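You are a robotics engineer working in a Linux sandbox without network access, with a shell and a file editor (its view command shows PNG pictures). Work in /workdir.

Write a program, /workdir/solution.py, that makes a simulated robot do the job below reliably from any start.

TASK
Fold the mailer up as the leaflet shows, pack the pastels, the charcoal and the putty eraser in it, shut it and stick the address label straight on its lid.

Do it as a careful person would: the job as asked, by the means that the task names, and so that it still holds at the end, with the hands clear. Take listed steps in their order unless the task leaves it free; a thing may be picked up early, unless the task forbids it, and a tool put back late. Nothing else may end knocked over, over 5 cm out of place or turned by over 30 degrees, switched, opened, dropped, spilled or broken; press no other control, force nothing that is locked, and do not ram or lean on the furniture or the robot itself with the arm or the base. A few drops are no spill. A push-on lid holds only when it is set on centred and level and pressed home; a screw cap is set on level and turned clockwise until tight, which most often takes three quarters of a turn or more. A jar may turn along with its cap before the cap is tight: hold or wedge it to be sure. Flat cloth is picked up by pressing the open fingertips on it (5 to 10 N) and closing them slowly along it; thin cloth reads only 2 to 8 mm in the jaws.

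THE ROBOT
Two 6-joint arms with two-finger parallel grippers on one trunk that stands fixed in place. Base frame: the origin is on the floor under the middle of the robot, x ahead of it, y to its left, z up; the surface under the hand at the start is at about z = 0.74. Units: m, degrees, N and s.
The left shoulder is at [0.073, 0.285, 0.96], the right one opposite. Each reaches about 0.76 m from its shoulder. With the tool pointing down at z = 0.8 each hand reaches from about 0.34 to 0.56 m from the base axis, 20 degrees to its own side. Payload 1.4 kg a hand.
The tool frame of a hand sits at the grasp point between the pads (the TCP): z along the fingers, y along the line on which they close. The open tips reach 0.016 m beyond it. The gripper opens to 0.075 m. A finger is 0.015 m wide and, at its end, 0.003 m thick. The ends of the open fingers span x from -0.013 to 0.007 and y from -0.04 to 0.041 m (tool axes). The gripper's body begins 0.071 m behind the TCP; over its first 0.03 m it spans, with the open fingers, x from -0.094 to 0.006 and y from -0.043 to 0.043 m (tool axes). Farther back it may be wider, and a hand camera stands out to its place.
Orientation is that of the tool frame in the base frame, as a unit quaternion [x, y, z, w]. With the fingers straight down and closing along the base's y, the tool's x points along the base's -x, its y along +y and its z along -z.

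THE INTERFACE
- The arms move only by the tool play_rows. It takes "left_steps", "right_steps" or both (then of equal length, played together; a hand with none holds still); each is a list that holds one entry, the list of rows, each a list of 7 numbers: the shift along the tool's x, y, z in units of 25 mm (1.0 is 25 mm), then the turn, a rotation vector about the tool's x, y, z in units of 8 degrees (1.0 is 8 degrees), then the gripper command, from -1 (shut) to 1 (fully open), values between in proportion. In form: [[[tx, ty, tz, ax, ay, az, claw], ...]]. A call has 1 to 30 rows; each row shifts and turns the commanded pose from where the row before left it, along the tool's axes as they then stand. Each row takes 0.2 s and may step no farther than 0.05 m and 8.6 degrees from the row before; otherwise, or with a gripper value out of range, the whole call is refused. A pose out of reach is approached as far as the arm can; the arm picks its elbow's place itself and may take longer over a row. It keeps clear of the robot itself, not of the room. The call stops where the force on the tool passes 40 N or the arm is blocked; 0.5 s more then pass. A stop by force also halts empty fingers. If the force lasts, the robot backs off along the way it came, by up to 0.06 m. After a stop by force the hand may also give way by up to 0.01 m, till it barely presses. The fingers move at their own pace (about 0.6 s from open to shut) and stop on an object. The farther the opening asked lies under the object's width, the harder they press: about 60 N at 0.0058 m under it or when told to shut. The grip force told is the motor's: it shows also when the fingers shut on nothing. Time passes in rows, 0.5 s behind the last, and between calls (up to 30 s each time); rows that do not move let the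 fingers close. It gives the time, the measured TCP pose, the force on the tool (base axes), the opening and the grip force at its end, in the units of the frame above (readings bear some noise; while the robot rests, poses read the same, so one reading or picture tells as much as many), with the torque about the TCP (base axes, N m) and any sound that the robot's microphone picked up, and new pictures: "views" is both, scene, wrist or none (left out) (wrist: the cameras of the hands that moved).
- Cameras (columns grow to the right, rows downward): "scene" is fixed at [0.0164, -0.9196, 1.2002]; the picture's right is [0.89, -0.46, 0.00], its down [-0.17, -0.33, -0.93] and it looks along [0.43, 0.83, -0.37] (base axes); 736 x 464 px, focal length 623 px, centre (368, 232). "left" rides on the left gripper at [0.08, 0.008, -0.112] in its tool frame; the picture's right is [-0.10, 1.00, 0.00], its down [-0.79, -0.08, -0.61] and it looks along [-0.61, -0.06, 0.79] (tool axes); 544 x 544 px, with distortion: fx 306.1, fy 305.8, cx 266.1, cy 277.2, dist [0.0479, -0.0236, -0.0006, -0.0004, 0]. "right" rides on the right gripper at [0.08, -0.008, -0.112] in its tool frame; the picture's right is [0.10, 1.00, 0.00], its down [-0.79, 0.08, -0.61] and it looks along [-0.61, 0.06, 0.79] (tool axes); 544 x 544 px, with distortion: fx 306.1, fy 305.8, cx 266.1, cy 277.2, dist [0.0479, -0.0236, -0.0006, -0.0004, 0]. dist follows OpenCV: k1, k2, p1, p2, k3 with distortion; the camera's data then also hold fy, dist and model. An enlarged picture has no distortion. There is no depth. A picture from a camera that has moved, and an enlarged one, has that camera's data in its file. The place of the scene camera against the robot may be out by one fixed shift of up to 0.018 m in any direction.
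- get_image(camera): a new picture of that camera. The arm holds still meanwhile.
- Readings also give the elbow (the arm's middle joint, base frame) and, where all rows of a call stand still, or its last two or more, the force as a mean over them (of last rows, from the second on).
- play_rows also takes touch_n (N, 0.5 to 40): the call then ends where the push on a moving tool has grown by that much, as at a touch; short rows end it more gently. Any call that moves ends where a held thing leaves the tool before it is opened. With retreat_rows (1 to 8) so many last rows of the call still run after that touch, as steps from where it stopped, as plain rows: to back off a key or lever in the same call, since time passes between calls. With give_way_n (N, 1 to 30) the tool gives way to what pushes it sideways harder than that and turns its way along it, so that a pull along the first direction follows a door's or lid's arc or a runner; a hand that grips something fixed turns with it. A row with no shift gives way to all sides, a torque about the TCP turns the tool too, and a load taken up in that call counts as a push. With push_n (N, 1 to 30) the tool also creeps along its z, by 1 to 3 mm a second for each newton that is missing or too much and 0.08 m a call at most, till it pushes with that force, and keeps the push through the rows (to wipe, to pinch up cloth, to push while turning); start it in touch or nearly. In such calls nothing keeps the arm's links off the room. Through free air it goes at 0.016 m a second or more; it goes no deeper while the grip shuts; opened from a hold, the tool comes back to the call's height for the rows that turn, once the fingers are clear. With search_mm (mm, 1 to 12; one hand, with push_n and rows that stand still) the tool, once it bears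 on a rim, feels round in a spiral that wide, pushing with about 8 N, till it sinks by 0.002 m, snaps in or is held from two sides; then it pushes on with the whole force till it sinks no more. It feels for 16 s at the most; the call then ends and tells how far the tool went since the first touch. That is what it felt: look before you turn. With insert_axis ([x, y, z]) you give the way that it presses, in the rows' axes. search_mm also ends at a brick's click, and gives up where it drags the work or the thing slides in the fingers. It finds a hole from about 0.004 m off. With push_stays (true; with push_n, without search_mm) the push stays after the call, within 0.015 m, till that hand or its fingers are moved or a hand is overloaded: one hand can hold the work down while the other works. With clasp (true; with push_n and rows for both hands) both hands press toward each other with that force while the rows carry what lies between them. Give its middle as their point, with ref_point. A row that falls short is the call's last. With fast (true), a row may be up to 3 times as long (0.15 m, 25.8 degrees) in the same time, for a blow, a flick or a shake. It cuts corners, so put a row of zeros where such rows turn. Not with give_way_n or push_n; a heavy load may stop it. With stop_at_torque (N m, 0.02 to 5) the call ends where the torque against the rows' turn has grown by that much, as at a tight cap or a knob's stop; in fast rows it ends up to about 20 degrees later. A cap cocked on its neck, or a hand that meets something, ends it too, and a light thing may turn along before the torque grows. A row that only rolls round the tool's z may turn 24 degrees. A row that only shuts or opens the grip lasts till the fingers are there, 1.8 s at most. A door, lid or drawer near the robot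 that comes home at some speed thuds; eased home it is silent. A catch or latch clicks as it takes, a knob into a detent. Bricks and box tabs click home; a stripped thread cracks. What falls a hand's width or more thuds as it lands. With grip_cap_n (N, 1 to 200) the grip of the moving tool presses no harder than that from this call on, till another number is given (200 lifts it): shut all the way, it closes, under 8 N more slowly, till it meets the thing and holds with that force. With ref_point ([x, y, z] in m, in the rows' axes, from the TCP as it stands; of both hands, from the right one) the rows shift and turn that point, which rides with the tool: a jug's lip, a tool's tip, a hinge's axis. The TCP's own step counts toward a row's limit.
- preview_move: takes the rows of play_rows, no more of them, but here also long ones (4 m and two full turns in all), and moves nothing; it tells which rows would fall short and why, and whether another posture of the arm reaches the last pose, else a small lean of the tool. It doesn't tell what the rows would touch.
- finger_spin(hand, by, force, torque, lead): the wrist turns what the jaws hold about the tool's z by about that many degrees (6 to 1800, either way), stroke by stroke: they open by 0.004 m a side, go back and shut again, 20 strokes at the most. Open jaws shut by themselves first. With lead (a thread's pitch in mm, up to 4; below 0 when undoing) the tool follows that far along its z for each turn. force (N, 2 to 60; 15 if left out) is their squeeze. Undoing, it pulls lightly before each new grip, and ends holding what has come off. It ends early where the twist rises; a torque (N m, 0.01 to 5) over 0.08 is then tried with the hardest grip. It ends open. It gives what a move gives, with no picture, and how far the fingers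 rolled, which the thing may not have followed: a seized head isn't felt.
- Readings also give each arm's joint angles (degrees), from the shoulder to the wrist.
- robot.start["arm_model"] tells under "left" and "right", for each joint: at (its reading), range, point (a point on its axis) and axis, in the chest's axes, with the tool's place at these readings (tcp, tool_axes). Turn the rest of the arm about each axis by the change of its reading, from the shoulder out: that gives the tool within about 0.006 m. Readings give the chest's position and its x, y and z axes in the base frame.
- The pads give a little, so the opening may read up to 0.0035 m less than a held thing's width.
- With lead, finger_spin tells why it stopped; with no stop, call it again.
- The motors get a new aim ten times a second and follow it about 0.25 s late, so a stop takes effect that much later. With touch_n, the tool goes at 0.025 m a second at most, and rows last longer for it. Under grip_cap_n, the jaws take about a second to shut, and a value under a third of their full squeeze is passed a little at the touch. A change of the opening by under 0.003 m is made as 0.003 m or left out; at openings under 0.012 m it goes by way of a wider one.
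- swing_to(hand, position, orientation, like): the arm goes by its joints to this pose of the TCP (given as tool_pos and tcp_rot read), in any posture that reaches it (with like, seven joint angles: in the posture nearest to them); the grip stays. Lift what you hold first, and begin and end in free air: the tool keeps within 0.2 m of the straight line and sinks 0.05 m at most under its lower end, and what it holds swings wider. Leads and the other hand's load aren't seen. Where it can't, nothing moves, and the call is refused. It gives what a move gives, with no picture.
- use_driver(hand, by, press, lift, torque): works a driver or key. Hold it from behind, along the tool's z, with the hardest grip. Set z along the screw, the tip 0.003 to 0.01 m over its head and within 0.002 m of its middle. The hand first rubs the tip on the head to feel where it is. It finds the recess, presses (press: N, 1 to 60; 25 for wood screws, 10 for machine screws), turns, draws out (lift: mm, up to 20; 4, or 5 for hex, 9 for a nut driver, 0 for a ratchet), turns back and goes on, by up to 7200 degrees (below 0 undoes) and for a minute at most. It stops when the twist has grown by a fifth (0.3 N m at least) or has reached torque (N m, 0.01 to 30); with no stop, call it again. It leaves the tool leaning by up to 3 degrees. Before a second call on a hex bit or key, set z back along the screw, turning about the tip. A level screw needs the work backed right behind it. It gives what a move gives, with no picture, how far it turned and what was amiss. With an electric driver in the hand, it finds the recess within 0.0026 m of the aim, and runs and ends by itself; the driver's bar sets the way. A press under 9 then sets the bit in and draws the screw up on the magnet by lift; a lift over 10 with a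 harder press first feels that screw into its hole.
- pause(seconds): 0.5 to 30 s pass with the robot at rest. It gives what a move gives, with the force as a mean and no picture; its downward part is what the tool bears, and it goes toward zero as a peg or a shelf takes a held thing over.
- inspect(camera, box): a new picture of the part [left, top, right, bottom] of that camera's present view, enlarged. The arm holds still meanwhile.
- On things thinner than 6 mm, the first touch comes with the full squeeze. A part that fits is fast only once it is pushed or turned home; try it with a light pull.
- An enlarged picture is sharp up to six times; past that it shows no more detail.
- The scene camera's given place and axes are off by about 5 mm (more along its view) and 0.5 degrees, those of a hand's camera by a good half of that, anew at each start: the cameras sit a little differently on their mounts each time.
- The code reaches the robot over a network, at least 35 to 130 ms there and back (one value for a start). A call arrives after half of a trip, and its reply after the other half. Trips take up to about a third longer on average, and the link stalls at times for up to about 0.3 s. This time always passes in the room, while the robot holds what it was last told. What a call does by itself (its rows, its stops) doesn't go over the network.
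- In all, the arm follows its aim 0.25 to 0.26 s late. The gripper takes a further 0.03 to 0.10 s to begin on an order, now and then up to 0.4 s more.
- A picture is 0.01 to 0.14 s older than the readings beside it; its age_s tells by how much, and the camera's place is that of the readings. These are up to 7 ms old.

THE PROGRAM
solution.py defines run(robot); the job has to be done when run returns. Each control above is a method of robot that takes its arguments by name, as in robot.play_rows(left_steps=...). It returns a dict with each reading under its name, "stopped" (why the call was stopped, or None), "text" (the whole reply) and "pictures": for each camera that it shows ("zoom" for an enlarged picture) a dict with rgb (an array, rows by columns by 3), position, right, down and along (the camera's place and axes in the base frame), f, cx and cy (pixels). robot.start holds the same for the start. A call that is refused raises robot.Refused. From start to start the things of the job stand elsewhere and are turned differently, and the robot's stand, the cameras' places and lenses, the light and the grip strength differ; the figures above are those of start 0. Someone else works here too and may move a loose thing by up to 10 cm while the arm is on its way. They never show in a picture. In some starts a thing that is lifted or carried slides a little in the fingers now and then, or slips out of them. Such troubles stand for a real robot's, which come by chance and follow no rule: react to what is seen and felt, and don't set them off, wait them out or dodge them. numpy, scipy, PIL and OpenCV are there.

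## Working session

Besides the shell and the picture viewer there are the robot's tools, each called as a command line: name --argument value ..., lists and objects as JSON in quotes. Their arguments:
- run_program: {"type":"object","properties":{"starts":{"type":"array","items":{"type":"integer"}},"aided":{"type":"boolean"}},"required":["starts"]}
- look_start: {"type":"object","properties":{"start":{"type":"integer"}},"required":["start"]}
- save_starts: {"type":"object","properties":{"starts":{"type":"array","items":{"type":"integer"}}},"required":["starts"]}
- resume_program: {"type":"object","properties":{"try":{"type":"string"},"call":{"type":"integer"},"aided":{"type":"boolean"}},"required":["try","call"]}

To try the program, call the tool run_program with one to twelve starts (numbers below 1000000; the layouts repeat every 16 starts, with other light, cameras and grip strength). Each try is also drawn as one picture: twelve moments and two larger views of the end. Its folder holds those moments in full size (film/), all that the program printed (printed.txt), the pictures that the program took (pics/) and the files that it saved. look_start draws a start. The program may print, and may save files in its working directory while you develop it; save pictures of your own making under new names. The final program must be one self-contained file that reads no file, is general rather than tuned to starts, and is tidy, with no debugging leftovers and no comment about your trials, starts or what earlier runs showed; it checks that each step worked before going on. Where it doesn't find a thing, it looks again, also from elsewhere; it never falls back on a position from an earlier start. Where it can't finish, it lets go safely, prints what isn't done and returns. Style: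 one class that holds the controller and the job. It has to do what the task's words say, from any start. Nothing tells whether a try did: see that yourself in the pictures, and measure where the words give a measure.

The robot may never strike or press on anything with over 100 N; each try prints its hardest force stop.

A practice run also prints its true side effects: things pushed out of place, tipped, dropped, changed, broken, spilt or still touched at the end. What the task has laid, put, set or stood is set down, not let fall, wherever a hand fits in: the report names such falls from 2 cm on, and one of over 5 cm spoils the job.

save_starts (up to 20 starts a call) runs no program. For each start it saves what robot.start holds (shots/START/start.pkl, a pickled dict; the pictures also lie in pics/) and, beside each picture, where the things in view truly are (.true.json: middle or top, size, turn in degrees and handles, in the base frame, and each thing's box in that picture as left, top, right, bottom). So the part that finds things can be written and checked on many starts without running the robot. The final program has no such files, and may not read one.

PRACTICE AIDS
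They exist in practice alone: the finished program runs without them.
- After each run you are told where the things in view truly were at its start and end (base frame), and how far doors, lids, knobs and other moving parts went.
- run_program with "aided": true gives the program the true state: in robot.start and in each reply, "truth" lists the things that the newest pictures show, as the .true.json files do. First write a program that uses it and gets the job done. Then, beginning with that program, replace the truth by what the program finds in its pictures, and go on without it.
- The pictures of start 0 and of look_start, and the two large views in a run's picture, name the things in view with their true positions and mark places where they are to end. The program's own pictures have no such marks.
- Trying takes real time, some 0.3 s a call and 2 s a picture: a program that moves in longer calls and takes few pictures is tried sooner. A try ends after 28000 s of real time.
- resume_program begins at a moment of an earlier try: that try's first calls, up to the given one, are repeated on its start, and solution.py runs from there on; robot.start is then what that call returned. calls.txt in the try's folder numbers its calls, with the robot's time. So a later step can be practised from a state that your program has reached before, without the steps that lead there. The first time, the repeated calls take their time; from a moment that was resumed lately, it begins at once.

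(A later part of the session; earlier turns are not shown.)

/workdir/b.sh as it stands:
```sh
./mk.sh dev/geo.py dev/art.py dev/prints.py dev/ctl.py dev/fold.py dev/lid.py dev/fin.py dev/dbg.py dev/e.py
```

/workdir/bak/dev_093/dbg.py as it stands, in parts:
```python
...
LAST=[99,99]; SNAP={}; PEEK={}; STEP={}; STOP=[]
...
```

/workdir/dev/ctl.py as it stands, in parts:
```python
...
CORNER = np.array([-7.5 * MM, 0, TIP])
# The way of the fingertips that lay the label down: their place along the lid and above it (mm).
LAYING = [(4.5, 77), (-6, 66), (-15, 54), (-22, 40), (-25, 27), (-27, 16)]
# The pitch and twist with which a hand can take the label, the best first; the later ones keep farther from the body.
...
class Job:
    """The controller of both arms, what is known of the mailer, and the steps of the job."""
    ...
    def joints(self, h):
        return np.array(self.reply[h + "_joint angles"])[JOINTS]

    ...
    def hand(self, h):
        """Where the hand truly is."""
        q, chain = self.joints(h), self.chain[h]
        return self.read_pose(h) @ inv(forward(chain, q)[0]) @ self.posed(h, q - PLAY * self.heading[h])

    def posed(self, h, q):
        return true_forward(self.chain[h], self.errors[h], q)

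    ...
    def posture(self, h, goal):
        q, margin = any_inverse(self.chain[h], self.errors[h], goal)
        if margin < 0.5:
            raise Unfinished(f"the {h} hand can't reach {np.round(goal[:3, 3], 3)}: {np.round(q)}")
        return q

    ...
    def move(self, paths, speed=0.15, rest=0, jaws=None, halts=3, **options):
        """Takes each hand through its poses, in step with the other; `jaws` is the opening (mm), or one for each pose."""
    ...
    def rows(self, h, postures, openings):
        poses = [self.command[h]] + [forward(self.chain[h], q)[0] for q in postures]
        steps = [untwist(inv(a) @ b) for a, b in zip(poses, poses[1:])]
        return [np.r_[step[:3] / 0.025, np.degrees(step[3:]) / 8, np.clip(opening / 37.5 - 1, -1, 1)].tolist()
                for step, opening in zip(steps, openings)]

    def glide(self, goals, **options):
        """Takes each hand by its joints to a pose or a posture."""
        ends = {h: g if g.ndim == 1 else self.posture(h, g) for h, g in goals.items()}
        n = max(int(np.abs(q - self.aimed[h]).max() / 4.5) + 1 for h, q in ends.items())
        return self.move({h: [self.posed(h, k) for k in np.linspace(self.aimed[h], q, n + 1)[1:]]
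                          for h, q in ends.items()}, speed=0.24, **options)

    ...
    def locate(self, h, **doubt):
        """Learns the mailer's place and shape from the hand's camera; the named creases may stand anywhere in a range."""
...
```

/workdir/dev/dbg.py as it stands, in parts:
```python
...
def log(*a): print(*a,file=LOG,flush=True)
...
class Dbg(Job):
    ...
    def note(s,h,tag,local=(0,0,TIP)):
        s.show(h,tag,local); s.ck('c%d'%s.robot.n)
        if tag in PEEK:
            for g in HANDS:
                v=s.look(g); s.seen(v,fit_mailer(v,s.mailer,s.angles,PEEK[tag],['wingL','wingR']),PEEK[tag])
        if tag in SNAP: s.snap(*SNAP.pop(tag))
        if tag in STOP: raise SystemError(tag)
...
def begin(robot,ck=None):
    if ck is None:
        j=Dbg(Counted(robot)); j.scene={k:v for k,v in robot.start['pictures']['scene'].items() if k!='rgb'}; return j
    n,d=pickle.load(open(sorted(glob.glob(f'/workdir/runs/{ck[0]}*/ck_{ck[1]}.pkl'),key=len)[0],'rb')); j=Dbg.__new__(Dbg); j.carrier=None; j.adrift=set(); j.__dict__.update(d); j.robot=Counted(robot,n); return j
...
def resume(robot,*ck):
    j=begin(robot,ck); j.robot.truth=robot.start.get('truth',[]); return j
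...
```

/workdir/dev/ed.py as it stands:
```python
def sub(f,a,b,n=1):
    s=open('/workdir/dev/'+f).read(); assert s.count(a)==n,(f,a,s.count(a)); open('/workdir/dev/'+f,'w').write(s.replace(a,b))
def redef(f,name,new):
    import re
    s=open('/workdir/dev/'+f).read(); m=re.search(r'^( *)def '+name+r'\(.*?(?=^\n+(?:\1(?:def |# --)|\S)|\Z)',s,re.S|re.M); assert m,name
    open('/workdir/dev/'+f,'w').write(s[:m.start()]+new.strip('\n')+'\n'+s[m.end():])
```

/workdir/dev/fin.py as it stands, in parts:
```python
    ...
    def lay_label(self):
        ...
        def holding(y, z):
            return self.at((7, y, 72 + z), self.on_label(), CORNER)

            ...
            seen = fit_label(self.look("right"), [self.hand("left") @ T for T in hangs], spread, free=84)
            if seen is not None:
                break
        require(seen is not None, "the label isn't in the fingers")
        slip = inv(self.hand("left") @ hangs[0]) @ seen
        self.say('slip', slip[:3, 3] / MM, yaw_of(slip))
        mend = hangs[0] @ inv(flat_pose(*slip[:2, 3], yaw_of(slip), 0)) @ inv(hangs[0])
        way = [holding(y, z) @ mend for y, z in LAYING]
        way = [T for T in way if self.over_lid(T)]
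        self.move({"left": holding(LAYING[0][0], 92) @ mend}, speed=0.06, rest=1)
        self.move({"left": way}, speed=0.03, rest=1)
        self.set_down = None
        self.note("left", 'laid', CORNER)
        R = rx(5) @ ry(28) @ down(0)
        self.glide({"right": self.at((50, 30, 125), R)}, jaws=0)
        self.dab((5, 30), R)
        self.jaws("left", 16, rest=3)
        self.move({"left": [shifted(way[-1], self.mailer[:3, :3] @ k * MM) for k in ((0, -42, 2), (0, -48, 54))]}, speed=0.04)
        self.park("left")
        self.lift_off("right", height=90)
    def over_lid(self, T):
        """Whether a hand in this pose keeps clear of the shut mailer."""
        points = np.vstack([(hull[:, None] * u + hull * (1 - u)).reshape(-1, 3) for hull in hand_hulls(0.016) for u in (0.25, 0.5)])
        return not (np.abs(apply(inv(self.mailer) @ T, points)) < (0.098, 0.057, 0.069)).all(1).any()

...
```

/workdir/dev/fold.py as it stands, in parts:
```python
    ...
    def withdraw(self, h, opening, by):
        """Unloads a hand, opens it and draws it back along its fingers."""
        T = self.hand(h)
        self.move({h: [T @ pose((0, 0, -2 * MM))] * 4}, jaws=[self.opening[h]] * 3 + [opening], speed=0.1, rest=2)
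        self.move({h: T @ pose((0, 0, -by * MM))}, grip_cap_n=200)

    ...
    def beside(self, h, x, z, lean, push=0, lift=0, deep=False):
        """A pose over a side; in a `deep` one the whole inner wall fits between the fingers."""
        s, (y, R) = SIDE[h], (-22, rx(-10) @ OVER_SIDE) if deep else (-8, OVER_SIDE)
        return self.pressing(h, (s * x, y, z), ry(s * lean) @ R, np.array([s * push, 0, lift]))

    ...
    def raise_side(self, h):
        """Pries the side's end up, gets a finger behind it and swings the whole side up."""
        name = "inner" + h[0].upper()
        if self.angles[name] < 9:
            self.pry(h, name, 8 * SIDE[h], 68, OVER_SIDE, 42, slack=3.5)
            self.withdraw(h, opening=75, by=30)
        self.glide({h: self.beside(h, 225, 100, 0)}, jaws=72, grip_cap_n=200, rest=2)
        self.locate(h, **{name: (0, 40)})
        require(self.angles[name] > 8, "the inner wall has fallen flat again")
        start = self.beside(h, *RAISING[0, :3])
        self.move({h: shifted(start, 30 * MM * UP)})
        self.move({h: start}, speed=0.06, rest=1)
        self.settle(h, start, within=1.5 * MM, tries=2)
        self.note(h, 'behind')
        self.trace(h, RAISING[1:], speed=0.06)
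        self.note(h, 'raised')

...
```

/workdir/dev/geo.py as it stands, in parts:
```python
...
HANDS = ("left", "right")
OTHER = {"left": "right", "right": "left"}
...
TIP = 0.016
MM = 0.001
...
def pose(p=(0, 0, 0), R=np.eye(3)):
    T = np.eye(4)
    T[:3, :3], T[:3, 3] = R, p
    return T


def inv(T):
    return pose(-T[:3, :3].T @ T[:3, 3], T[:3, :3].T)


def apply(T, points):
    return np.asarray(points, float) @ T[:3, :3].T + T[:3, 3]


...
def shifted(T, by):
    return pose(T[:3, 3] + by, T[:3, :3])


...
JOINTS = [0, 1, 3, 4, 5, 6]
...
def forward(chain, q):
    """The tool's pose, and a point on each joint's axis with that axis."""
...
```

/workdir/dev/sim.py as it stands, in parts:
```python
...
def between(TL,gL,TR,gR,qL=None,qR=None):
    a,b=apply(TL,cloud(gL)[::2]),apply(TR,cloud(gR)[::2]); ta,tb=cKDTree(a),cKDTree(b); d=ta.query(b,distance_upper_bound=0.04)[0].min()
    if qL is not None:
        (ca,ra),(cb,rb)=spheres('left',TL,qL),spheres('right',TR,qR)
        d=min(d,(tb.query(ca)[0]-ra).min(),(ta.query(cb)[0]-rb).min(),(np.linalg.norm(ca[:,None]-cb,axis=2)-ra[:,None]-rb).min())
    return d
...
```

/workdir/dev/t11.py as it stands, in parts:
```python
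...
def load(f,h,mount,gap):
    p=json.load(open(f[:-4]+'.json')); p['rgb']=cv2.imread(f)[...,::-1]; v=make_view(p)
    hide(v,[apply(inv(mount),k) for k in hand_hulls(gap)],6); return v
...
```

View /workdir/v/m.png

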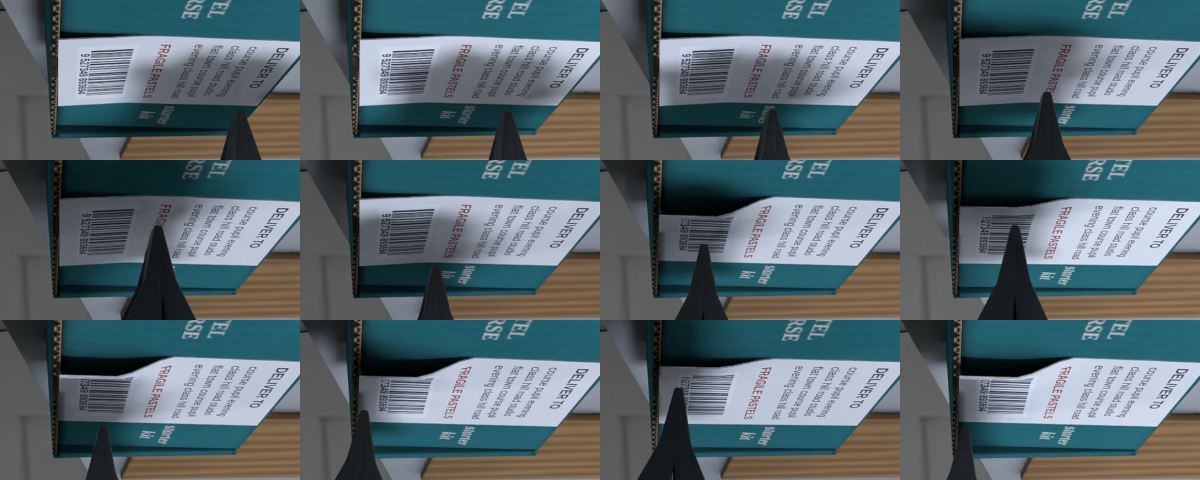

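```bash
cd /workdir && cat dev/dry.py | head -75; cat dev/t8.py; grep -n -B12 -A8 "TROUBLE" runs/113_start120/log.txt | cut -c1-220 | head -50
```

```text
"offline dry run: reach + clearances. usage: from dry import *"
exec(open('/workdir/dev/sim.py').read())
import sys
def log(*a): pass
exec(''.join(open('/workdir/dev/'+f).read() for f in ('prints.py','ctl.py','fold.py','lid.py','fin.py')))
def require(*a): pass
def fit_label(v,T,*a,**k): return T[0]
class Dry(Job):
    def __init__(s,x0,y0,yaw=-90):
        s.real={h:np.eye(4) for h in HANDS}; Job.__init__(s,SimpleNamespace(start=_s)); s.home=s.mailer=flat_pose(x0,y0,yaw); s.gaps={h:0.075 for h in HANDS}; s.real={}; s.rec=[]; s.loaded={}
        for h in HANDS: s.aimed[h]=PARKED.copy(); s.goal[h]=s.real[h]=s.posed(h,PARKED)
        s.reply=dict(s.reply,stopped=None,text='')
    def note(s,*a): pass
    say=starting=note
    def look(s,h): return None
    def can_reach(s,h,T,*a): return ik(h,T)[1]>4
    def sight(s,h,name,near,**k):
        if name=='label': return flat_pose(*s.L,-90,FEEDER) if h=='left' else s.mailer if 'dabbed' in s.__dict__ else None
        return near@pose((0,.008,0)) if k.get("reach")==70 else flat_pose(*s.IT[name],near[2,3])
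    def dab(s,*a): s.dabbed=1; Job.dab(s,*a)
    def dwell(s,*a): pass
    def locate(s,*a,**k): return True
    def settle(s,*a,**k): pass
    def turning(s,paths,states,**o):
        for i,st in enumerate(states):
            s.angles.update(st); s.fine=False; s.move({h:p[i] for h,p in paths.items()},**{k:(v[i] if isinstance(v,list) else v) for k,v in o.items()}); s.fine=True
    def hand(s,h): return s.real[h]
    def gap(s,h): return s.gaps[h]
    def pressing(s,h,point,R,force,local=POINT,moment=(0,0,0)):
        T=Job.pressing(s,h,point,R,force,local,moment); s.loaded[id(T)]=(T,s.at(point,R,local)); return T
    def move(s,paths,speed=0.15,rest=0,jaws=None,**o):
        paths={h:[p] if isinstance(p,np.ndarray) else list(p) for h,p in paths.items()}; n=max(map(len,paths.values()))
        f=sys._getframe(1); names=[]
        while f and f.f_code.co_name not in('<module>','trial'): names.append(f'{f.f_code.co_name}:{f.f_lineno}' if not names or names[-1].startswith(('glide','hover','turning')) else f.f_code.co_name); f=f.f_back
        tag='<'.join(k for k in names if not k.startswith(('glide','hover','turning','<')) and k!='f')
        for i in range(n):
            A=dict(s.real); G=dict(s.goal); B={}
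            for h,p in paths.items():
                T=p[min(i,len(p)-1)]; B[h]=s.loaded[id(T)][1] if id(T) in s.loaded else s.real[h] if T is s.goal[h] else T; s.goal[h]=T
                if isinstance(jaws,list): jaws=jaws[-1]
                if jaws is not None: s.gaps[h]=(max(jaws,3) if o.get('grip_cap_n',200)==200 else jaws+14)*MM
            m=max(1,int(max(max(np.linalg.norm(untwist(inv(A[h])@B[h])[:3])/0.03,np.linalg.norm(untwist(inv(A[h])@B[h])[3:])/0.2) for h in B)+0.5))
            m=m if getattr(s,'fine',True) else 1
            for k in range(1,m+1):
                mg={}
                for h in B:
                    s.real[h]=blend(A[h],B[h],k/m); s.aimed[h],mg[h]=inverse(s.chain[h],s.errors[h],blend(G[h],s.goal[h],k/m),s.aimed[h])
                s.rec.append((tag,dict(s.real),dict(s.gaps),dict(s.aimed),mg,s.mailer,dict(s.angles)))
        return True
def report(j,lim=dict(margin=6,hands=20,body=25,card=3,leaflet=15,feeder=12),skip={}):
    worst={}
    def put(k,tag,v,extra=''):
        if v<lim[k] and ((k,tag) not in worst or v<worst[k,tag][0]): worst[k,tag]=(v,extra)
    for tag,T,g,q,mg,M,ang in j.rec:
        held={}
        for h in mg:
            put('margin',tag,mg[h],h[0]+str(np.round(q[h]).astype(int))); put('body',tag,1000*platform(T[h],g[h]),h[0])
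            if 'L' in j.__dict__:
                c=apply(T[h],cloud(g[h]))-(*j.L,TABLE)
                put('leaflet',tag,1000*np.maximum((0.185+0.53*c[:,2]-c[:,0])*0.88,np.maximum(c[:,1]+0.505,c[:,2]-0.265)).min(),h[0]); sc,sr=spheres(h,T[h],q[h]); sc=sc-(*j.L,TABLE); put('leaflet',tag,1000*(np.maximum((0.185+0.53*sc[:,2]-sc[:,0])*0.88,np.maximum(sc[:,1]+0.505,sc[:,2]-0.265))-sr).min(),h[0]+' arm'); put('feeder',tag,1000*(np.abs(c-(0.026,0,0))-(0.06,0.06,0.075)).max(1).min(),h[0])
            for n,d in {} if lim['card']<-99 else to_panels(inv(M)@T[h],g[h],ang,q=q[h],h=h,M=M,skip=[n for n,P in panel_poses(ang).items() if P[2,2]>0.99 or any(k in tag and n.startswith(v) for k,v in skip.items())]).items():
                if n!='table' and not (d<0 and g[h]<0.004 and h in held.get(n[:5],())): put('card',tag,1000*d,h[0]+' '+n)
        if np.linalg.norm(T['left'][:3,3]-T['right'][:3,3])<0.33: put('hands',tag,1000*between(T['left'],g['left'],T['right'],g['right'],q['left'],q['right']))
    for (k,tag),(v,e) in worst.items(): print(f'   {k} {v:.0f} {tag} {e}')
def trial(fn,places,**kw):
    for p in places:
        j=Dry(*p); print(p)
        try: fn(j)
        except Unfinished as e:
            import traceback; print('   FAIL',e,[f'{f.name}:{f.lineno}' for f in traceback.extract_tb(e.__traceback__)[2:-2]])
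        report(j,**kw)
    return j
"full dry run on layouts: t8.py first last layouts..."
__name__='x'; exec(open('/workdir/dev/t3.py').read()); exec(open('/workdir/dev/items.py').read())
LAB=[(.348,.33),(.348,.48),(.348,.28),(.398,.43),(.348,.43),(.298,.38),(.348,.43),(.448,.33),(.398,.43),(.348,.38),(.298,.33),(.398,.38),(.298,.38),(.398,.38),(.448,.43),(.298,.38)]
import os
a,b=map(int,sys.argv[1:3])
for s in map(int,sys.argv[3:]) if sys.argv[3:] else range(16):
    def f(j):
        j.L=LAB[s]; j.IT=IT[s]; j.home=None
        for i in range(1,b+1):
            if i==a: j.rec=[]
            j.steps()[i][1]()
    print(s,end=' '); trial(f,[tuple(np.round(POSES[s],3).tolist())],lim=dict(margin=4,hands=float(os.environ.get('HANDS',10)),body=float(os.environ.get('BODY',42)),card=float(os.environ.get("CARD",-999)),leaflet=15,feeder=12))
10-22 r1.00
11-25 r1.00
12-26 misfit [1.8 1.5 1.  2.2 1.  1.5 1.4 2.2]
13-===== 1 lay the blank square call 26 t 65.6 13:05:59
14-28 SIGHT label 0.85 412,428,-91 true 398,430,815,-90,0
15-30 SEE r 0.89/299 mv 0.2,1.6,-0.0 err 3,15,-0 
16-39 SEE r 0.92/401 mv -0.9,4.3,0.2 err 3,11,0 
17-===== 2 fold up the front wall call 39 t 85.8 13:06:23
18-43 SEE l 0.91/186 mv 2.2,2.0,-0.4 err 5,13,-0 
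19-48 touch l p -41.3,-131.8,-1.8 d 3,1,-1 F -1,-1,7 g74 M(0.363,0.082,0.742,-90.0,t0) 
20-49 down l p -46.0,-136.7,-6.5 d -9,-26,-2 F -2,-3,27 g74 
21-   # 51 play_rows stopped in row 1 (left hand): the force on the tool passed its limit at 40 N (the readings are from after the stop); the commanded pose is now the measured one stopped in row 1 (left hand): the force
22:51 TROUBLE stopped in row 1 (left hand): the force on the tool passed its limit at 40 N (the readings are from after the stop); the commanded pose is now the measured one ['front_wall:1312', 'pry:1107', 'jaws:878', 'm
23-59 SEE r 0.91/405 mv -1.4,-0.5,0.2 err 4,12,0 front=-0
24-63 SEE l 0.90/188 mv 1.2,3.0,-0.2 err 5,15,-0 
25-67 touch l p -40.6,-130.2,-2.2 d 4,1,-1 F -1,-1,7 g75 M(0.364,0.082,0.742,-90.0,t0) 
26-68 down l p -43.9,-134.5,-6.0 d -9,-27,-3 F -2,-2,23 g75 
27-70 pinned l p -45.9,-61.9,-5.8 d -9,-27,-12 F -4,-6,33 g72 
28-71 lifted l p -43.6,-59.5,-3.4 d -10,-16,-9 F -2,-4,25 g72 M(0.364,0.082,0.741,-90.0,t0) front=8
29-72 pried l p -41.8,-55.5,-1.5 d -7,32,-23 F 2,-3,22 g68 M(0.364,0.082,0.742,-90.0,t0) front=39
30-73 held l p -35.3,-83.5,21.8 d -10,29,-28 F 2,0,23 g67 M(0.364,0.082,0.741,-90.0,t0) 
```

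```bash
cd /workdir && grep -h "meet the other" runs/1[01]*_*/log.txt -l; grep -c "meet the other" runs/1[01]*_*/log.txt | grep -v ":0"; for d in runs/113_* ; do echo -n "${d#runs/} "; awk '/===== 7/{f=1} /===== 8/{f=0} f&&/clamped/' $d/log.txt | cut -c1-90 | tr '\n' '|'; echo; done
```

```text
runs/113_start124/log.txt
runs/114_start126/log.txt
runs/113_start124/log.txt:18
runs/114_start126/log.txt:1
113_start120 261 clamped l p -38.3,-60.9,49.5 d -17,-10,-10 F -3,0,17 g3 M(0.358,0.116,0.745,-94.0,t4) |
113_start121 259 clamped l p -43.0,-67.1,45.3 d -18,-12,-9 F 1,-0,21 g2 M(0.376,0.068,0.745,-93.0,t3) f|
113_start124 279 clamped l p -57.2,-76.3,37.9 d -4,-4,-0 F 0,4,1 g2 M(0.321,0.078,0.741,-93.0,t0) |292 clamped l p -56.2,-76.0,37.8 d -5,-5,-1 F -0,3,6 g2 M(0.36,0.074,0.742,-90.0,t1) |331 clamped l p -58.5,-67.3,36.1 d -2,-13,2 F 4,-1,21 g2 M(0.329,0.077,0.742,-92.0,t0) bac|337 clamped l p -55.8,-66.6,36.2 d -6,-14,0 F 4,-2,22 g2 M(0.368,0.073,0.742,-89.0,t0) fro|
113_start126 237 clamped l p -45.6,-65.6,45.8 d -14,-11,-7 F 2,1,20 g2 M(0.368,0.123,0.744,-94.0,t3) |259 clamped l p -48.2,-63.6,45.7 d -12,-13,-7 F -3,1,23 g2 M(0.371,0.126,0.745,-91.0,t3) |
113_start129 241 clamped l p -43.7,-70.5,45.9 d -13,-10,-7 F -1,-0,24 g2 M(0.371,0.132,0.744,-93.0,t3) |263 clamped l p -45.8,-67.8,46.0 d -13,-13,-8 F -2,1,23 g2 M(0.373,0.13,0.744,-92.0,t3) |
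113_start130 249 clamped r p 47.1,-63.5,43.8 d 15,-13,-6 F -0,-1,22 g3 M(0.363,-0.085,0.744,-89.0,t3) |
113_start131 240 clamped l p -41.3,-63.9,44.9 d -16,-12,-6 F -2,0,20 g3 M(0.364,0.117,0.745,-96.0,t3) |263 clamped l p -43.5,-63.2,44.9 d -15,-14,-6 F -4,1,21 g3 M(0.365,0.12,0.744,-92.0,t3) |
113_start133 243 clamped l p -45.7,-62.5,45.2 d -14,-13,-7 F 0,0,20 g2 M(0.339,0.066,0.744,-94.0,t3) |266 clamped l p -46.7,-62.9,44.7 d -14,-13,-8 F -2,0,23 g2 M(0.367,0.068,0.745,-89.0,t4) f|
113_start135 234 clamped r p 45.5,-64.6,43.9 d 18,-13,-8 F -1,1,18 g2 M(0.368,-0.056,0.745,-88.0,t3) |
113_start136 240 clamped l p -49.0,-64.0,44.8 d -6,-7,-5 F -0,1,15 g3 M(0.354,0.121,0.744,-93.0,t2) |263 clamped l p -46.7,-63.9,44.7 d -9,-8,-5 F 4,0,14 g3 M(0.353,0.117,0.744,-90.0,t2) fron|323 clamped l p -48.6,-63.5,46.1 d -7,-7,-6 F -0,-1,20 g3 M(0.354,0.123,0.744,-93.0,t3) |327 clamped l p -49.1,-63.6,46.1 d -7,-8,-7 F -0,-0,18 g3 M(0.354,0.122,0.745,-90.0,t3) in|
113_start138 238 clamped l p -46.5,-64.7,44.2 d -17,-14,-8 F -4,-1,21 g3 M(0.336,0.022,0.744,-94.0,t2) |261 clamped l p -46.6,-65.5,44.1 d -17,-13,-9 F 1,1,18 g3 M(0.371,0.021,0.746,-90.0,t4) fr|
113_start142 237 clamped l p -46.5,-63.3,46.4 d -13,-13,-8 F 1,1,16 g2 M(0.37,0.122,0.744,-95.0,t3) |
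```

```bash
cd /workdir && sed -n '104,119p' runs/113_start124/log.txt | cut -c1-200; echo; awk '/===== 7/{f=1} /===== 8/{f=0} f' runs/113_start133/log.txt | head -20 | cut -c1-200; cat > /tmp/b.py <<'E'
__name__='x'; exec(open('/workdir/dev/t3.py').read())
import pickle,glob
for run in ['113_start124','113_start133','113_start138','113_start126','113_start121','113_start130','113_start135']:
    L=open(f'/workdir/runs/{run}/log.txt').read().split('===== 7')[1].split('===== 8')[0].split('\n')
    out=[]
    for l in L:
        w=l.split()
        if len(w)>2 and w[1] in('pried','forked','pinched','creased'):
            n,d=pickle.load(open(f'/workdir/runs/{run}/ck_c{w[0]}.pkl','rb')); r=d['reply']
            q={h:np.array(r[h+'_joint angles'])[JOINTS] for h in HANDS}
            T={h:forward(d['chain'][h],q[h])[0] for h in HANDS}
            out.append('%s %.0f'%(w[1],1000*between(T['left'],r['left_finger_gap'],T['right'],r['right_finger_gap'],q['left'],q['right'])))
            if w[1]=='pried': out.append(str(np.round(q['left']))+str(np.round(q['right'])))
    print(run,out)
E
python3 /tmp/b.py; grep -n "def between" -A12 dev/sim.py; grep -n "def spheres" -A12 dev/sim.py
```

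```text
256 creased l p -142.8,-16.9,142.2 d 3,-4,3 F 1,-0,-2 g50 M(0.351,0.024,0.742,-90.0,t0) innerL=18 topL=43 wingR=1
258 forked l p -80.6,-7.2,17.3 d -3,-0,-1 F -2,-3,1 g32 M(0.351,0.024,0.741,-91.0,t0) bearL=90 fearL=90 front=86 innerL=60 outerL=90 topL=98
259 squeezed l p -91.8,-7.5,15.9 d -3,-0,-1 F 2,2,9 g8 innerL=109 topL=71
   # 261 play_rows  heard: click, click
261 slid l p -92.1,-8.7,9.8 d -10,-19,-7 F 1,-1,19 g9 front=87 innerL=100 topL=80
266 pressed l p -96.5,-6.6,68.5 d 10,-20,-13 F -0,-1,26 g0 innerL=92 topL=88
273 SEE l 0.73/291 mv 2.6,-4.3,1.0 err 7,-9,-0 lid=-23
===== 7 roll in the other side call 273 t 660.8 13:23:28
277 pinched l p -46.9,-61.0,46.5 d 2,1,1 F 1,2,2 g2 M(0.344,0.027,0.741,-90.0,t0) back=90 front=89 lid=-22 topL=87
279 clamped l p -57.2,-76.3,37.9 d -4,-4,-0 F 0,4,1 g2 M(0.321,0.078,0.741,-93.0,t0) 
281 SEE r 0.79/266 mv -6.1,-20.2,0.8 err 4,-10,-0 front=86(89) bearR=-11
283 behind r p 127.7,91.8,39.4 d 0,1,-0 F 1,-4,2 g0 M(0.32,0.078,0.742,-93.0,t0) 
284 miss -6 r p 65.2,35.6,45.6 d 0,4,-0 F 4,-4,2 g0 M(0.317,0.078,0.742,-93.0,t0) bearR=145 front=90
285 bent r p 65.4,35.6,45.5 d 0,3,-0 F 3,-2,2 g0 M(0.317,0.078,0.741,-93.0,t0) 
287 let go r p 134.8,13.7,87.7 d 2,-3,-2 F -3,2,-2 g0 M(0.317,0.079,0.742,-93.0,t0) bearR=87
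290 SEE r 0.86/235 mv 1.0,-0.3,-0.3 err 5,-9,-0 front=86(90) bearR=87

===== 7 roll in the other side call 236 t 603.3 13:22:06
240 pinched l p -47.9,-59.9,47.2 d 3,0,0 F -2,-0,4 g2 M(0.343,0.024,0.741,-89.0,t0) front=89 lid=-24
243 clamped l p -45.7,-62.5,45.2 d -14,-13,-7 F 0,0,20 g2 M(0.339,0.066,0.744,-94.0,t3) 
245 SEE r 0.74/253 mv 4.5,-10.0,-0.3 err 5,-7,-0 bearR=-9
247 behind r p 132.2,87.0,40.3 d -3,5,-1 F 2,-5,2 g0 M(0.339,0.066,0.743,-93.0,t2) bearR=-35 front=88
248 miss -7 r p 64.1,35.0,46.4 d 1,2,-1 F 2,-2,2 g0 bearR=-14
249 bent r p 64.6,35.5,45.9 d 1,1,-1 F 2,-3,1 g0 
251 let go r p 135.0,18.6,91.1 d 2,-8,-5 F -2,2,-1 g0 
254 SEE r 0.77/241 mv -1.9,7.1,0.2 err 3,1,-1 lid=-20(-24) bearR=-12
256 behind r p 130.2,91.0,41.3 d -2,2,-2 F 1,-1,2 g0 
257 miss -4 r p 66.8,33.4,45.4 d -2,4,-0 F 3,-3,2 g0 bearR=145
258 bent r p 67.0,34.3,44.6 d -2,3,0 F 1,-1,1 g0 
260 let go r p 133.3,15.0,90.3 d 4,-4,-4 F -2,1,-1 g0 bearR=86
263 SEE r 0.80/246 mv -0.3,-6.0,0.8 err 3,-5,0 bearR=87
266 clamped l p -46.7,-62.9,44.7 d -14,-13,-8 F -2,0,23 g2 M(0.367,0.068,0.745,-89.0,t4) front=90
270 SEE r 0.61/110 mv 1.6,-4.5,0.5 err 5,-1,-0 front=86(90)
273 touch r p 247.7,-8.0,-1.8 d -2,2,-1 F -0,-1,5 g74 M(0.368,0.068,0.742,-89.0,t0) front=87
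274 down r p 252.7,-14.1,-5.1 d 26,-20,-6 F -2,0,25 g74 
276 pinned r p 180.5,-15.0,-6.0 d 26,-21,-14 F -3,-1,27 g72 
277 lifted r p 177.1,-14.7,-3.7 d 21,-20,-11 F -1,-0,24 g68 innerR=6
113_start124 ['pinched 335', 'pried 29', '[ 34.  13. 136.  16.  74. -56.][ 48.  47.  96.  50. 131.  46.]', 'pinched 217', 'creased 120', 'forked 53']
113_start133 ['pinched 344', 'pried 41', '[ 32.  14. 135.  16.  71. -56.][ 46.  46.  98.  46. 129.  42.]', 'pried 41', '[ 32.  14. 135.  16.  71. -56.][ 46.  47.  96.  48. 130.  42.]', 'pinched 221', 'creased 128', 'forked 55']
113_start138 ['pinched 289', 'pried 30', '[ 40.  18. 129.  14.  74. -49.][ 41.  41. 107.  39. 132.  32.]', 'pinched 207', 'creased 120', 'forked 43']
113_start126 ['pinched 408', 'pried 34', '[ 21.   7. 141.  18.  67. -67.][ 51.  59.  73.  68. 131.  50.]', 'pinched 214', 'creased 126', 'forked 45']
113_start121 ['pinched 341', 'pried 31', '[ 30.  13. 135.  16.  69. -60.][ 48.  47.  94.  52. 130.  50.]', 'pinched 214', 'creased 119', 'forked 46']
113_start130 ['pinched 389', 'pried 48', '[ 46.  52.  87.  60. 131.  47.][ 30.  10. 138.  16.  69. -59.]', 'pinched 221', 'creased 136', 'forked 54']
113_start135 ['pinched 340', 'pried 47', '[ 44.  47.  95.  53. 131.  44.][ 33.  11. 137.  13.  69. -53.]', 'pinched 222', 'creased 138', 'forked 53']
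41:def between(TL,gL,TR,gR,qL=None,qR=None):
42-    a,b=apply(TL,cloud(gL)[::2]),apply(TR,cloud(gR)[::2]); ta,tb=cKDTree(a),cKDTree(b); d=ta.query(b,distance_upper_bound=0.04)[0].min()
43-    if qL is not None:
44-        (ca,ra),(cb,rb)=spheres('left',TL,qL),spheres('right',TR,qR)
45-        d=min(d,(tb.query(ca)[0]-ra).min(),(ta.query(cb)[0]-rb).min(),(np.linalg.norm(ca[:,None]-cb,axis=2)-ra[:,None]-rb).min())
46-    return d
47-def to_panels(T,gap,angles,skip=(),q=None,h=None,M=None):
48-    "T in mailer frame; least distance to each panel (mid-plane distance minus half card)"
49-    pts=apply(T,cloud(gap)); rad=np.zeros(len(pts))
50-    if q is not None:
51-        c,r=spheres(h,M@T,q); pts=np.vstack([pts,apply(inv(M),c)]); rad=np.r_[rad,r]
52-    out={'table':(pts[:,2]-rad).min()}
53-    for n,P in panel_poses(angles).items():
37:def spheres(h,T,q):
38-    Tn,P,A=forward(CH[h],q); P=apply(T@inv(Tn),P); w=apply(T,(-0.044,0,-0.166))
39-    S=[(P[3]+u*(w-P[3]),0.047) for u in(0,0.5,1)]+[(P[2]+u*(P[3]-P[2]),0.038) for u in np.linspace(0,1,10)]
40-    return np.array([s[0] for s in S]),np.array([s[1] for s in S])
41-def between(TL,gL,TR,gR,qL=None,qR=None):
42-    a,b=apply(TL,cloud(gL)[::2]),apply(TR,cloud(gR)[::2]); ta,tb=cKDTree(a),cKDTree(b); d=ta.query(b,distance_upper_bound=0.04)[0].min()
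43-    if qL is not None:
44-        (ca,ra),(cb,rb)=spheres('left',TL,qL),spheres('right',TR,qR)
45-        d=min(d,(tb.query(ca)[0]-ra).min(),(ta.query(cb)[0]-rb).min(),(np.linalg.norm(ca[:,None]-cb,axis=2)-ra[:,None]-rb).min())
46-    return d
47-def to_panels(T,gap,angles,skip=(),q=None,h=None,M=None):
48-    "T in mailer frame; least distance to each panel (mid-plane distance minus half card)"
49-    pts=apply(T,cloud(gap)); rad=np.zeros(len(pts))
```

```bash
cd /workdir; grep -n "def fit_label" -A42 dev/prints.py dev/art.py dev/geo.py | cut -d- -f3- ; sed -n '500,530p' runs/113_start126/calls.txt | cut -c1-100
```

```text
dev/prints.py:67:def fit_label(view, guesses, spread, free=114):
    """The label's pose near one of the guesses, if the pale rim of its `free` length (mm) shows there."""
    p, n = rim("label")
    p, n = (k[p[:, 1] > (56.9 - free) * MM] for k in (p, n))
    red, most, best = np.log(view.colour[..., 0] + 12), 25, None
    for guess in guesses:
        T0, x = inv(view.T) @ guess, np.zeros(6)
        for reach in (22, 14, 8, 4, 2):
            pixels, normals = edge_pixels(view, T0 @ twist(x), (p, np.cross((0, 0, 1), n), n))
            offset, strength = find_steps(red, pixels, normals, reach, -1)
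            goal = pixels + offset[:, None] * normals
            beyond = np.max([sample(red, goal + k * normals) for k in (3, 5, 7, 9)], 0)
            use = (strength > 0.2) & (beyond < sample(red, goal - 2 * normals) - 0.15) & (sample(view.valid, goal) > 0.5)
            if use.sum() < 20:
                break
            x, _, r = solve(lambda x: ((project(view, apply(T0 @ twist(x), p[use])) - goal[use]) * normals[use]).sum(1),
                            x, np.zeros(6), spread, reach * 0.5)
        else:
            if (np.abs(r) < 1.5).sum() > most:
                most, best = (np.abs(r) < 1.5).sum() + 2, guess @ twist(x)
    return best
500 1265.7 s get_image
501 1268.5 s play_rows
502 1268.6 s get_image
503 1269.0 s get_image
504 1271.2 s play_rows
505 1271.3 s get_image
506 1272.9 s play_rows
507 1273.0 s preview_move
508 1276.3 s play_rows
509 1277.9 s play_rows
510 1278.0 s get_image
511 1279.7 s play_rows
512 1280.8 s play_rows
513 1281.8 s play_rows
514 1282.7 s play_rows
515 1285.3 s play_rows
516 1288.5 s play_rows
517 1292.4 s play_rows
518 1294.2 s play_rows
519 1294.3 s get_image
520 1295.8 s play_rows
521 1300.0 s play_rows
522 1301.5 s play_rows
523 1302.8 s play_rows
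524 1304.5 s play_rows
525 1306.1 s play_rows
526 1309.3 s play_rows
527 1314.9 s play_rows
528 1316.0 s play_rows
529 1317.8 s play_rows
530 1318.7 s play_rows
```

```bash
cd /workdir && python3 - <<'E'
exec(open('dev/ed.py').read())
sub('ctl.py',"LAYING = [(4.5, 77), (-6, 66), (-15, 54), (-22, 40), (-25, 27), (-27, 16)]",
    "LAYING = [(20.5, 92), (12, 83), (6.5, 77), (-4, 66), (-13, 54), (-20, 40), (-23, 27), (-25, 16)]")
sub('fin.py','''        way = [T for T in way if self.over_lid(T)]
        self.move({"left": holding(LAYING[0][0], 92) @ mend}, speed=0.06, rest=1)
        self.move({"left": way}, speed=0.03, rest=1)
''','''        self.move({"left": way[:2]}, speed=0.04, rest=2)
        self.note("left", 'ready', CORNER)
        lag = apply(way[1], CORNER) - apply(self.hand("left"), CORNER)
        way = [shifted(T, lag) for T in way[2:] if self.over_lid(T)]
        self.move({"left": way}, speed=0.03, rest=1)
''')
sub('fold.py','''OVER_SIDE, 42, slack=3.5)
            self.withdraw(h, opening=75, by=30)''','''OVER_SIDE, 42, slack=3.5)
            self.withdraw(h, opening=75, by=12)''')
E
cat > /tmp/b.py <<'E'
__name__='x'; exec(open('/workdir/dev/t3.py').read())
import pickle,glob
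for run in ['113_start124','113_start133','113_start138','113_start126','113_start121','113_start130']:
    L=open(f'/workdir/runs/{run}/log.txt').read().split('===== 7')[1].split('===== 8')[0].split('\n')
    for l in L:
        w=l.split()
        if len(w)>2 and w[1]=='held':
            n,d=pickle.load(open(f'/workdir/runs/{run}/ck_c{w[0]}.pkl','rb')); r=d['reply']
            j=Job.__new__(Job); j.__dict__.update(d); h={'l':'left','r':'right'}[w[2]]; g=OTHER[h]
            for by in (30,12):
                q={k:j.joints(k) for k in HANDS}
                q0=j.posture(h,j.hand(h)@pose((0,0,-by*MM))); q1=j.posture(h,j.beside(h,225,100,0)); out=[];tips=[]
                for u in (0,0.1,0.2,0.3,0.5,0.75):
                    q[h]=q0+(q1-q0)*u
                    T={k:forward(d['chain'][k],q[k])[0] for k in HANDS}
                    out.append(round(1000*between(T['left'],r['left_finger_gap'],T['right'],r['right_finger_gap'],q['left'],q['right'])))
                    tips.append([np.round(apply(inv(j.mailer)@j.posed(h,q[h]),(0,s*0.0375,TIP))[[0,2]]*1000).astype(int).tolist() for s in(-1,1)])
                print(run,by,out,tips if by==12 else '')
E
python3 /tmp/b.py
```

```text
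113_start124 30 [21, 40, 60, 79, 118, 164] 
113_start124 12 [25, 43, 62, 81, 119, 165] [[[225, 53], [166, 7]], [[230, 57], [168, 15]], [[235, 62], [170, 23]], [[239, 66], [172, 32]], [[247, 75], [176, 51]], [[255, 87], [181, 75]]]
113_start133 30 [30, 49, 68, 88, 126, 171] 
113_start133 12 [36, 53, 72, 90, 127, 172] [[[224, 53], [165, 7]], [[230, 57], [167, 15]], [[235, 61], [170, 23]], [[239, 65], [172, 32]], [[247, 74], [176, 50]], [[255, 86], [181, 75]]]
113_start138 30 [18, 37, 57, 76, 115, 161] 
113_start138 12 [24, 42, 60, 79, 117, 161] [[[223, 53], [164, 7]], [[229, 57], [167, 15]], [[234, 60], [169, 23]], [[239, 64], [172, 31]], [[247, 73], [176, 49]], [[256, 85], [182, 74]]]
113_start126 30 [19, 37, 56, 75, 112, 159] 
113_start126 12 [28, 43, 60, 78, 114, 159] [[[224, 53], [165, 6]], [[228, 57], [167, 14]], [[232, 62], [168, 23]], [[236, 66], [170, 32]], [[244, 76], [173, 51]], [[254, 88], [180, 75]]]
113_start121 30 [19, 37, 57, 76, 116, 162] 
113_start121 12 [25, 42, 60, 79, 117, 163] [[[224, 53], [165, 7]], [[229, 58], [167, 15]], [[234, 63], [169, 24]], [[238, 67], [171, 33]], [[246, 77], [175, 52]], [[255, 88], [181, 76]]]
113_start130 30 [34, 52, 70, 89, 125, 169] 
113_start130 12 [42, 58, 75, 92, 127, 169] [[[-165, 7], [-225, 52]], [[-167, 15], [-229, 57]], [[-169, 24], [-234, 61]], [[-171, 33], [-238, 66]], [[-175, 51], [-246, 75]], [[-181, 75], [-255, 87]]]
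```

```bash
cd /workdir && cat > dev/e.py <<'E'
def exp(robot):
    j=resume(robot,'113_start124','c305'); s=j; h='right'
    def pv(tag,*Ts):
        qs=[s.aimed[h]]
        for T in Ts: qs+=list(np.linspace(qs[-1],s.posture(h,T),9)[1:])
        t=s.robot.r.preview_move(right_steps=[s.rows(h,qs[1:],[75]*(len(qs)-1))])['text']
        log(tag,t[-300:].replace('\n',' '))
    s.withdraw(h,opening=75,by=12)
    s.note(h,'wd'); log(np.round(s.joints('left')),np.round(s.joints('right')))
    T=s.goal[h]
    pv('glide',s.beside(h,225,100,0))
    pv('back',T@pose((0,0,-0.04)))
    for name,v in dict(up=(0,0,1),inn=(-1,0,0),front=(0,-1,0),rear=(0,1,0),out=(1,0,0)).items():
        pv(name,shifted(T,s.mailer[:3,:3]@v*0.04))
    s.glide({h: s.beside(h, 225, 100, 0)}, jaws=72, grip_cap_n=200, rest=2)
    s.locate(h,innerR=(0,40))
E
./b.sh
```

```text
built
```

resume_program --try "113_start124" --call 305 --aided true

```text
start 124: the program ran to its end; ended at 767 s after 11 calls; force stops 0; side effects: kit mailer front is still touched; picture: runs/116_start124/film.png
truly, at the start (base frame, m): mailer middle [0.253, 0.022, 0.741], turned -96.0 degrees; pastels middle [0.37, -0.406, 0.757], turned -90.0 degrees; mailer inside top [0.257, 0.021, 0.743], turned -96.0 degrees; charcoal middle [0.295, -0.401, 0.756], turned -96.0 degrees; putty eraser middle [0.231, -0.408, 0.756], turned -85.0 degrees; label middle [0.298, 0.38, 0.815], turned -90.0 degrees; mailer back wall middle [0.347, 0.013, 0.741], turned to -0.0 degrees (shut 90.0, open 0.0); mailer right outer wall middle [0.24, -0.112, 0.741], turned to -0.0 degrees (shut 90.0, open 0.0); mailer front wall middle [0.159, 0.031, 0.741], turned to -0.0 degrees (shut 90.0, open 0.0); mailer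 right back ear middle [0.334, -0.108, 0.741], turned to 0.0 degrees (shut 90.0, open 0.0); mailer right wall top middle [0.236, -0.15, 0.741], turned to 0.0 degrees (shut 90.0, open 0.0); mailer right front ear middle [0.148, -0.09, 0.741], turned to -0.0 degrees (shut 90.0, open 0.0); mailer left outer wall middle [0.266, 0.155, 0.741], turned to -0.0 degrees (shut 90.0, open 0.0); mailer left back ear middle [0.357, 0.134, 0.741], turned to 0.0 degrees (shut 90.0, open 0.0); mailer lid middle [0.439, 0.004, 0.741], turned to -0.0 degrees (shut 90.0, open 0.0); mailer right inner wall middle [0.232, -0.188, 0.741], turned to 0.0 degrees (shut 90.0, open 0.0)
truly, at the end (base frame, m): mailer middle [0.36, 0.075, 0.742], turned -89.0 degrees; pastels middle [0.37, -0.406, 0.757], turned -90.0 degrees; mailer inside top [0.364, 0.075, 0.743], turned -89.0 degrees; charcoal middle [0.295, -0.401, 0.756], turned -96.0 degrees; putty eraser middle [0.231, -0.408, 0.756], turned -85.0 degrees; mailer left front ear middle [0.325, 0.17, 0.776], turned to 89.5 degrees (shut 90.0, open 0.0); mailer front wall middle [0.3, 0.074, 0.777], turned to 89.4 degrees (shut 90.0, open 0.0); mailer left inner wall middle [0.358, 0.167, 0.778], turned to 92.2 degrees (shut 90.0, open 0.0); mailer left wall top middle [0.358, 0.171, 0.813], turned to 87.2 degrees (shut 90.0, open 0.0); mailer left outer wall middle [0.358, 0.174, 0.777], turned to 89.6 degrees (shut 90.0, open 0.0); mailer left back ear middle [0.391, 0.171, 0.776], turned to 89.5 degrees (shut 90.0, open 0.0); mailer right inner wall middle [0.364, -0.133, 0.754], turned to 19.8 degrees (shut 90.0, open 0.0); mailer right wall top middle [0.363, -0.097, 0.742], turned to 0.5 degrees (shut 90.0, open 0.0); mailer back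 wall middle [0.419, 0.076, 0.777], turned to 88.9 degrees (shut 90.0, open 0.0); mailer right outer wall middle [0.362, -0.059, 0.742], turned to 0.0 degrees (shut 90.0, open 0.0); mailer right lid wing middle [0.445, -0.037, 0.865], turned to 1.1 degrees (shut 90.0, open 0.0)
truly, parts that move: mailer back wall turns from 90 (shut) to 0 (open) degrees: -0 at the start, -0 to 146.6 on the way, 88.9 at the end; mailer right outer wall turns from 90 (shut) to 0 (open) degrees: -0 at the start, -0.1 to 0.5 on the way, 0 at the end; mailer front wall turns from 90 (shut) to 0 (open) degrees: -0 at the start, -0 to 154.4 on the way, 89.4 at the end; mailer right back ear turns from 90 (shut) to 0 (open) degrees: 0 at the start, -24.8 to 145.2 on the way, 86.8 at the end; mailer right wall top turns from 90 (shut) to 0 (open) degrees: 0 at the start, -0.1 to 0.5 on the way, 0.5 at the end; mailer right front ear turns from 90 (shut) to 0 (open) degrees: -0 at the start, -56.4 to 143.1 on the way, 89.4 at the end; mailer left outer wall turns from 90 (shut) to 0 (open) degrees: -0 at the start, -0.2 to 90.3 on the way, 89.6 at the end; mailer left back ear turns from 90 (shut) to 0 (open) degrees: 0 at the start, -11.5 to 146.1 on the way, 89.5 at the end
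```

```bash
cd /workdir && cat runs/116_start124/log.txt | cut -c1-330
```

```text
307 wd r p 200.2,-9.6,32.9 d -4,-3,-3 F 5,-1,2 g75 M(0.36,0.075,0.741,-89.0,t0) fearR=89 innerR=20
[ 34.  13. 136.  16.  75. -56.] [ 49.  46.  94.  54. 132.  48.]
glide every row is in reach
back right hand would fall short: row 5, 6, 7, 8 (row 5: the arm would meet the other arm; short by 0.005 m and 0.0 degrees; no clear posture reaches the last pose from here; it does with the tool turned by [10.0, 11.0, -3.0] degrees about the base axes)
up right hand would fall short: row 6, 7, 8 (row 6: the arm would meet the other arm; short by 0.005 m and 0.0 degrees; no clear posture reaches the last pose from here; it does with the tool turned by [0.0, 12.0, -9.0] degrees about the base axes)
inn right hand would fall short: row 4, 5, 6, 7, 8 (row 4: the arm would meet the other arm; short by 0.005 m and 0.0 degrees; no clear posture reaches the last pose from here; it does with the tool turned by [10.0, 11.0, -3.0] degrees about the base axes)
front right hand would fall short: row 3, 4, 5, 6, 7, 8 (row 3: the arm would meet the other arm; short by 0.005 m and 0.0 degrees; no clear posture reaches the last pose from here; it does with the tool turned by [0.0, 12.0, -9.0] degrees about the base axes)
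rear every row is in reach
out every row is in reach
309 SEE r 0.92/169 mv 1.7,1.8,0.2 err 5,-7,0 front=86(89) innerR=20
```

```bash
cd /workdir && cat > dev/e.py <<'E'
def exp(robot):
    LAST[:]=99,12; begin(robot).run()
E
./b.sh && python3 dev/t8.py 16 17 0 1 5 7 12 2>&1 | cut -c1-150 | head -30
```

```text
built
0 (0.307, -0.049, -68.116)
   feeder 5 take_label:1304<stick_label l
1 (0.401, 0.117, -87.878)
   feeder 5 take_label:1304<stick_label l
5 (0.252, 0.032, -71.665)
   body 19 take_label:1299<stick_label l
   body 24 jaws:310<take_label<stick_label l
   body 29 take_label:1304<stick_label l
   feeder 5 take_label:1304<stick_label l
7 (0.454, -0.063, -57.168)
   feeder 5 take_label:1304<stick_label l
12 (0.253, 0.022, -95.526)
   body 19 take_label:1299<stick_label l
   body 24 jaws:310<take_label<stick_label l
   body 29 take_label:1304<stick_label l
   feeder 5 take_label:1304<stick_label l
```

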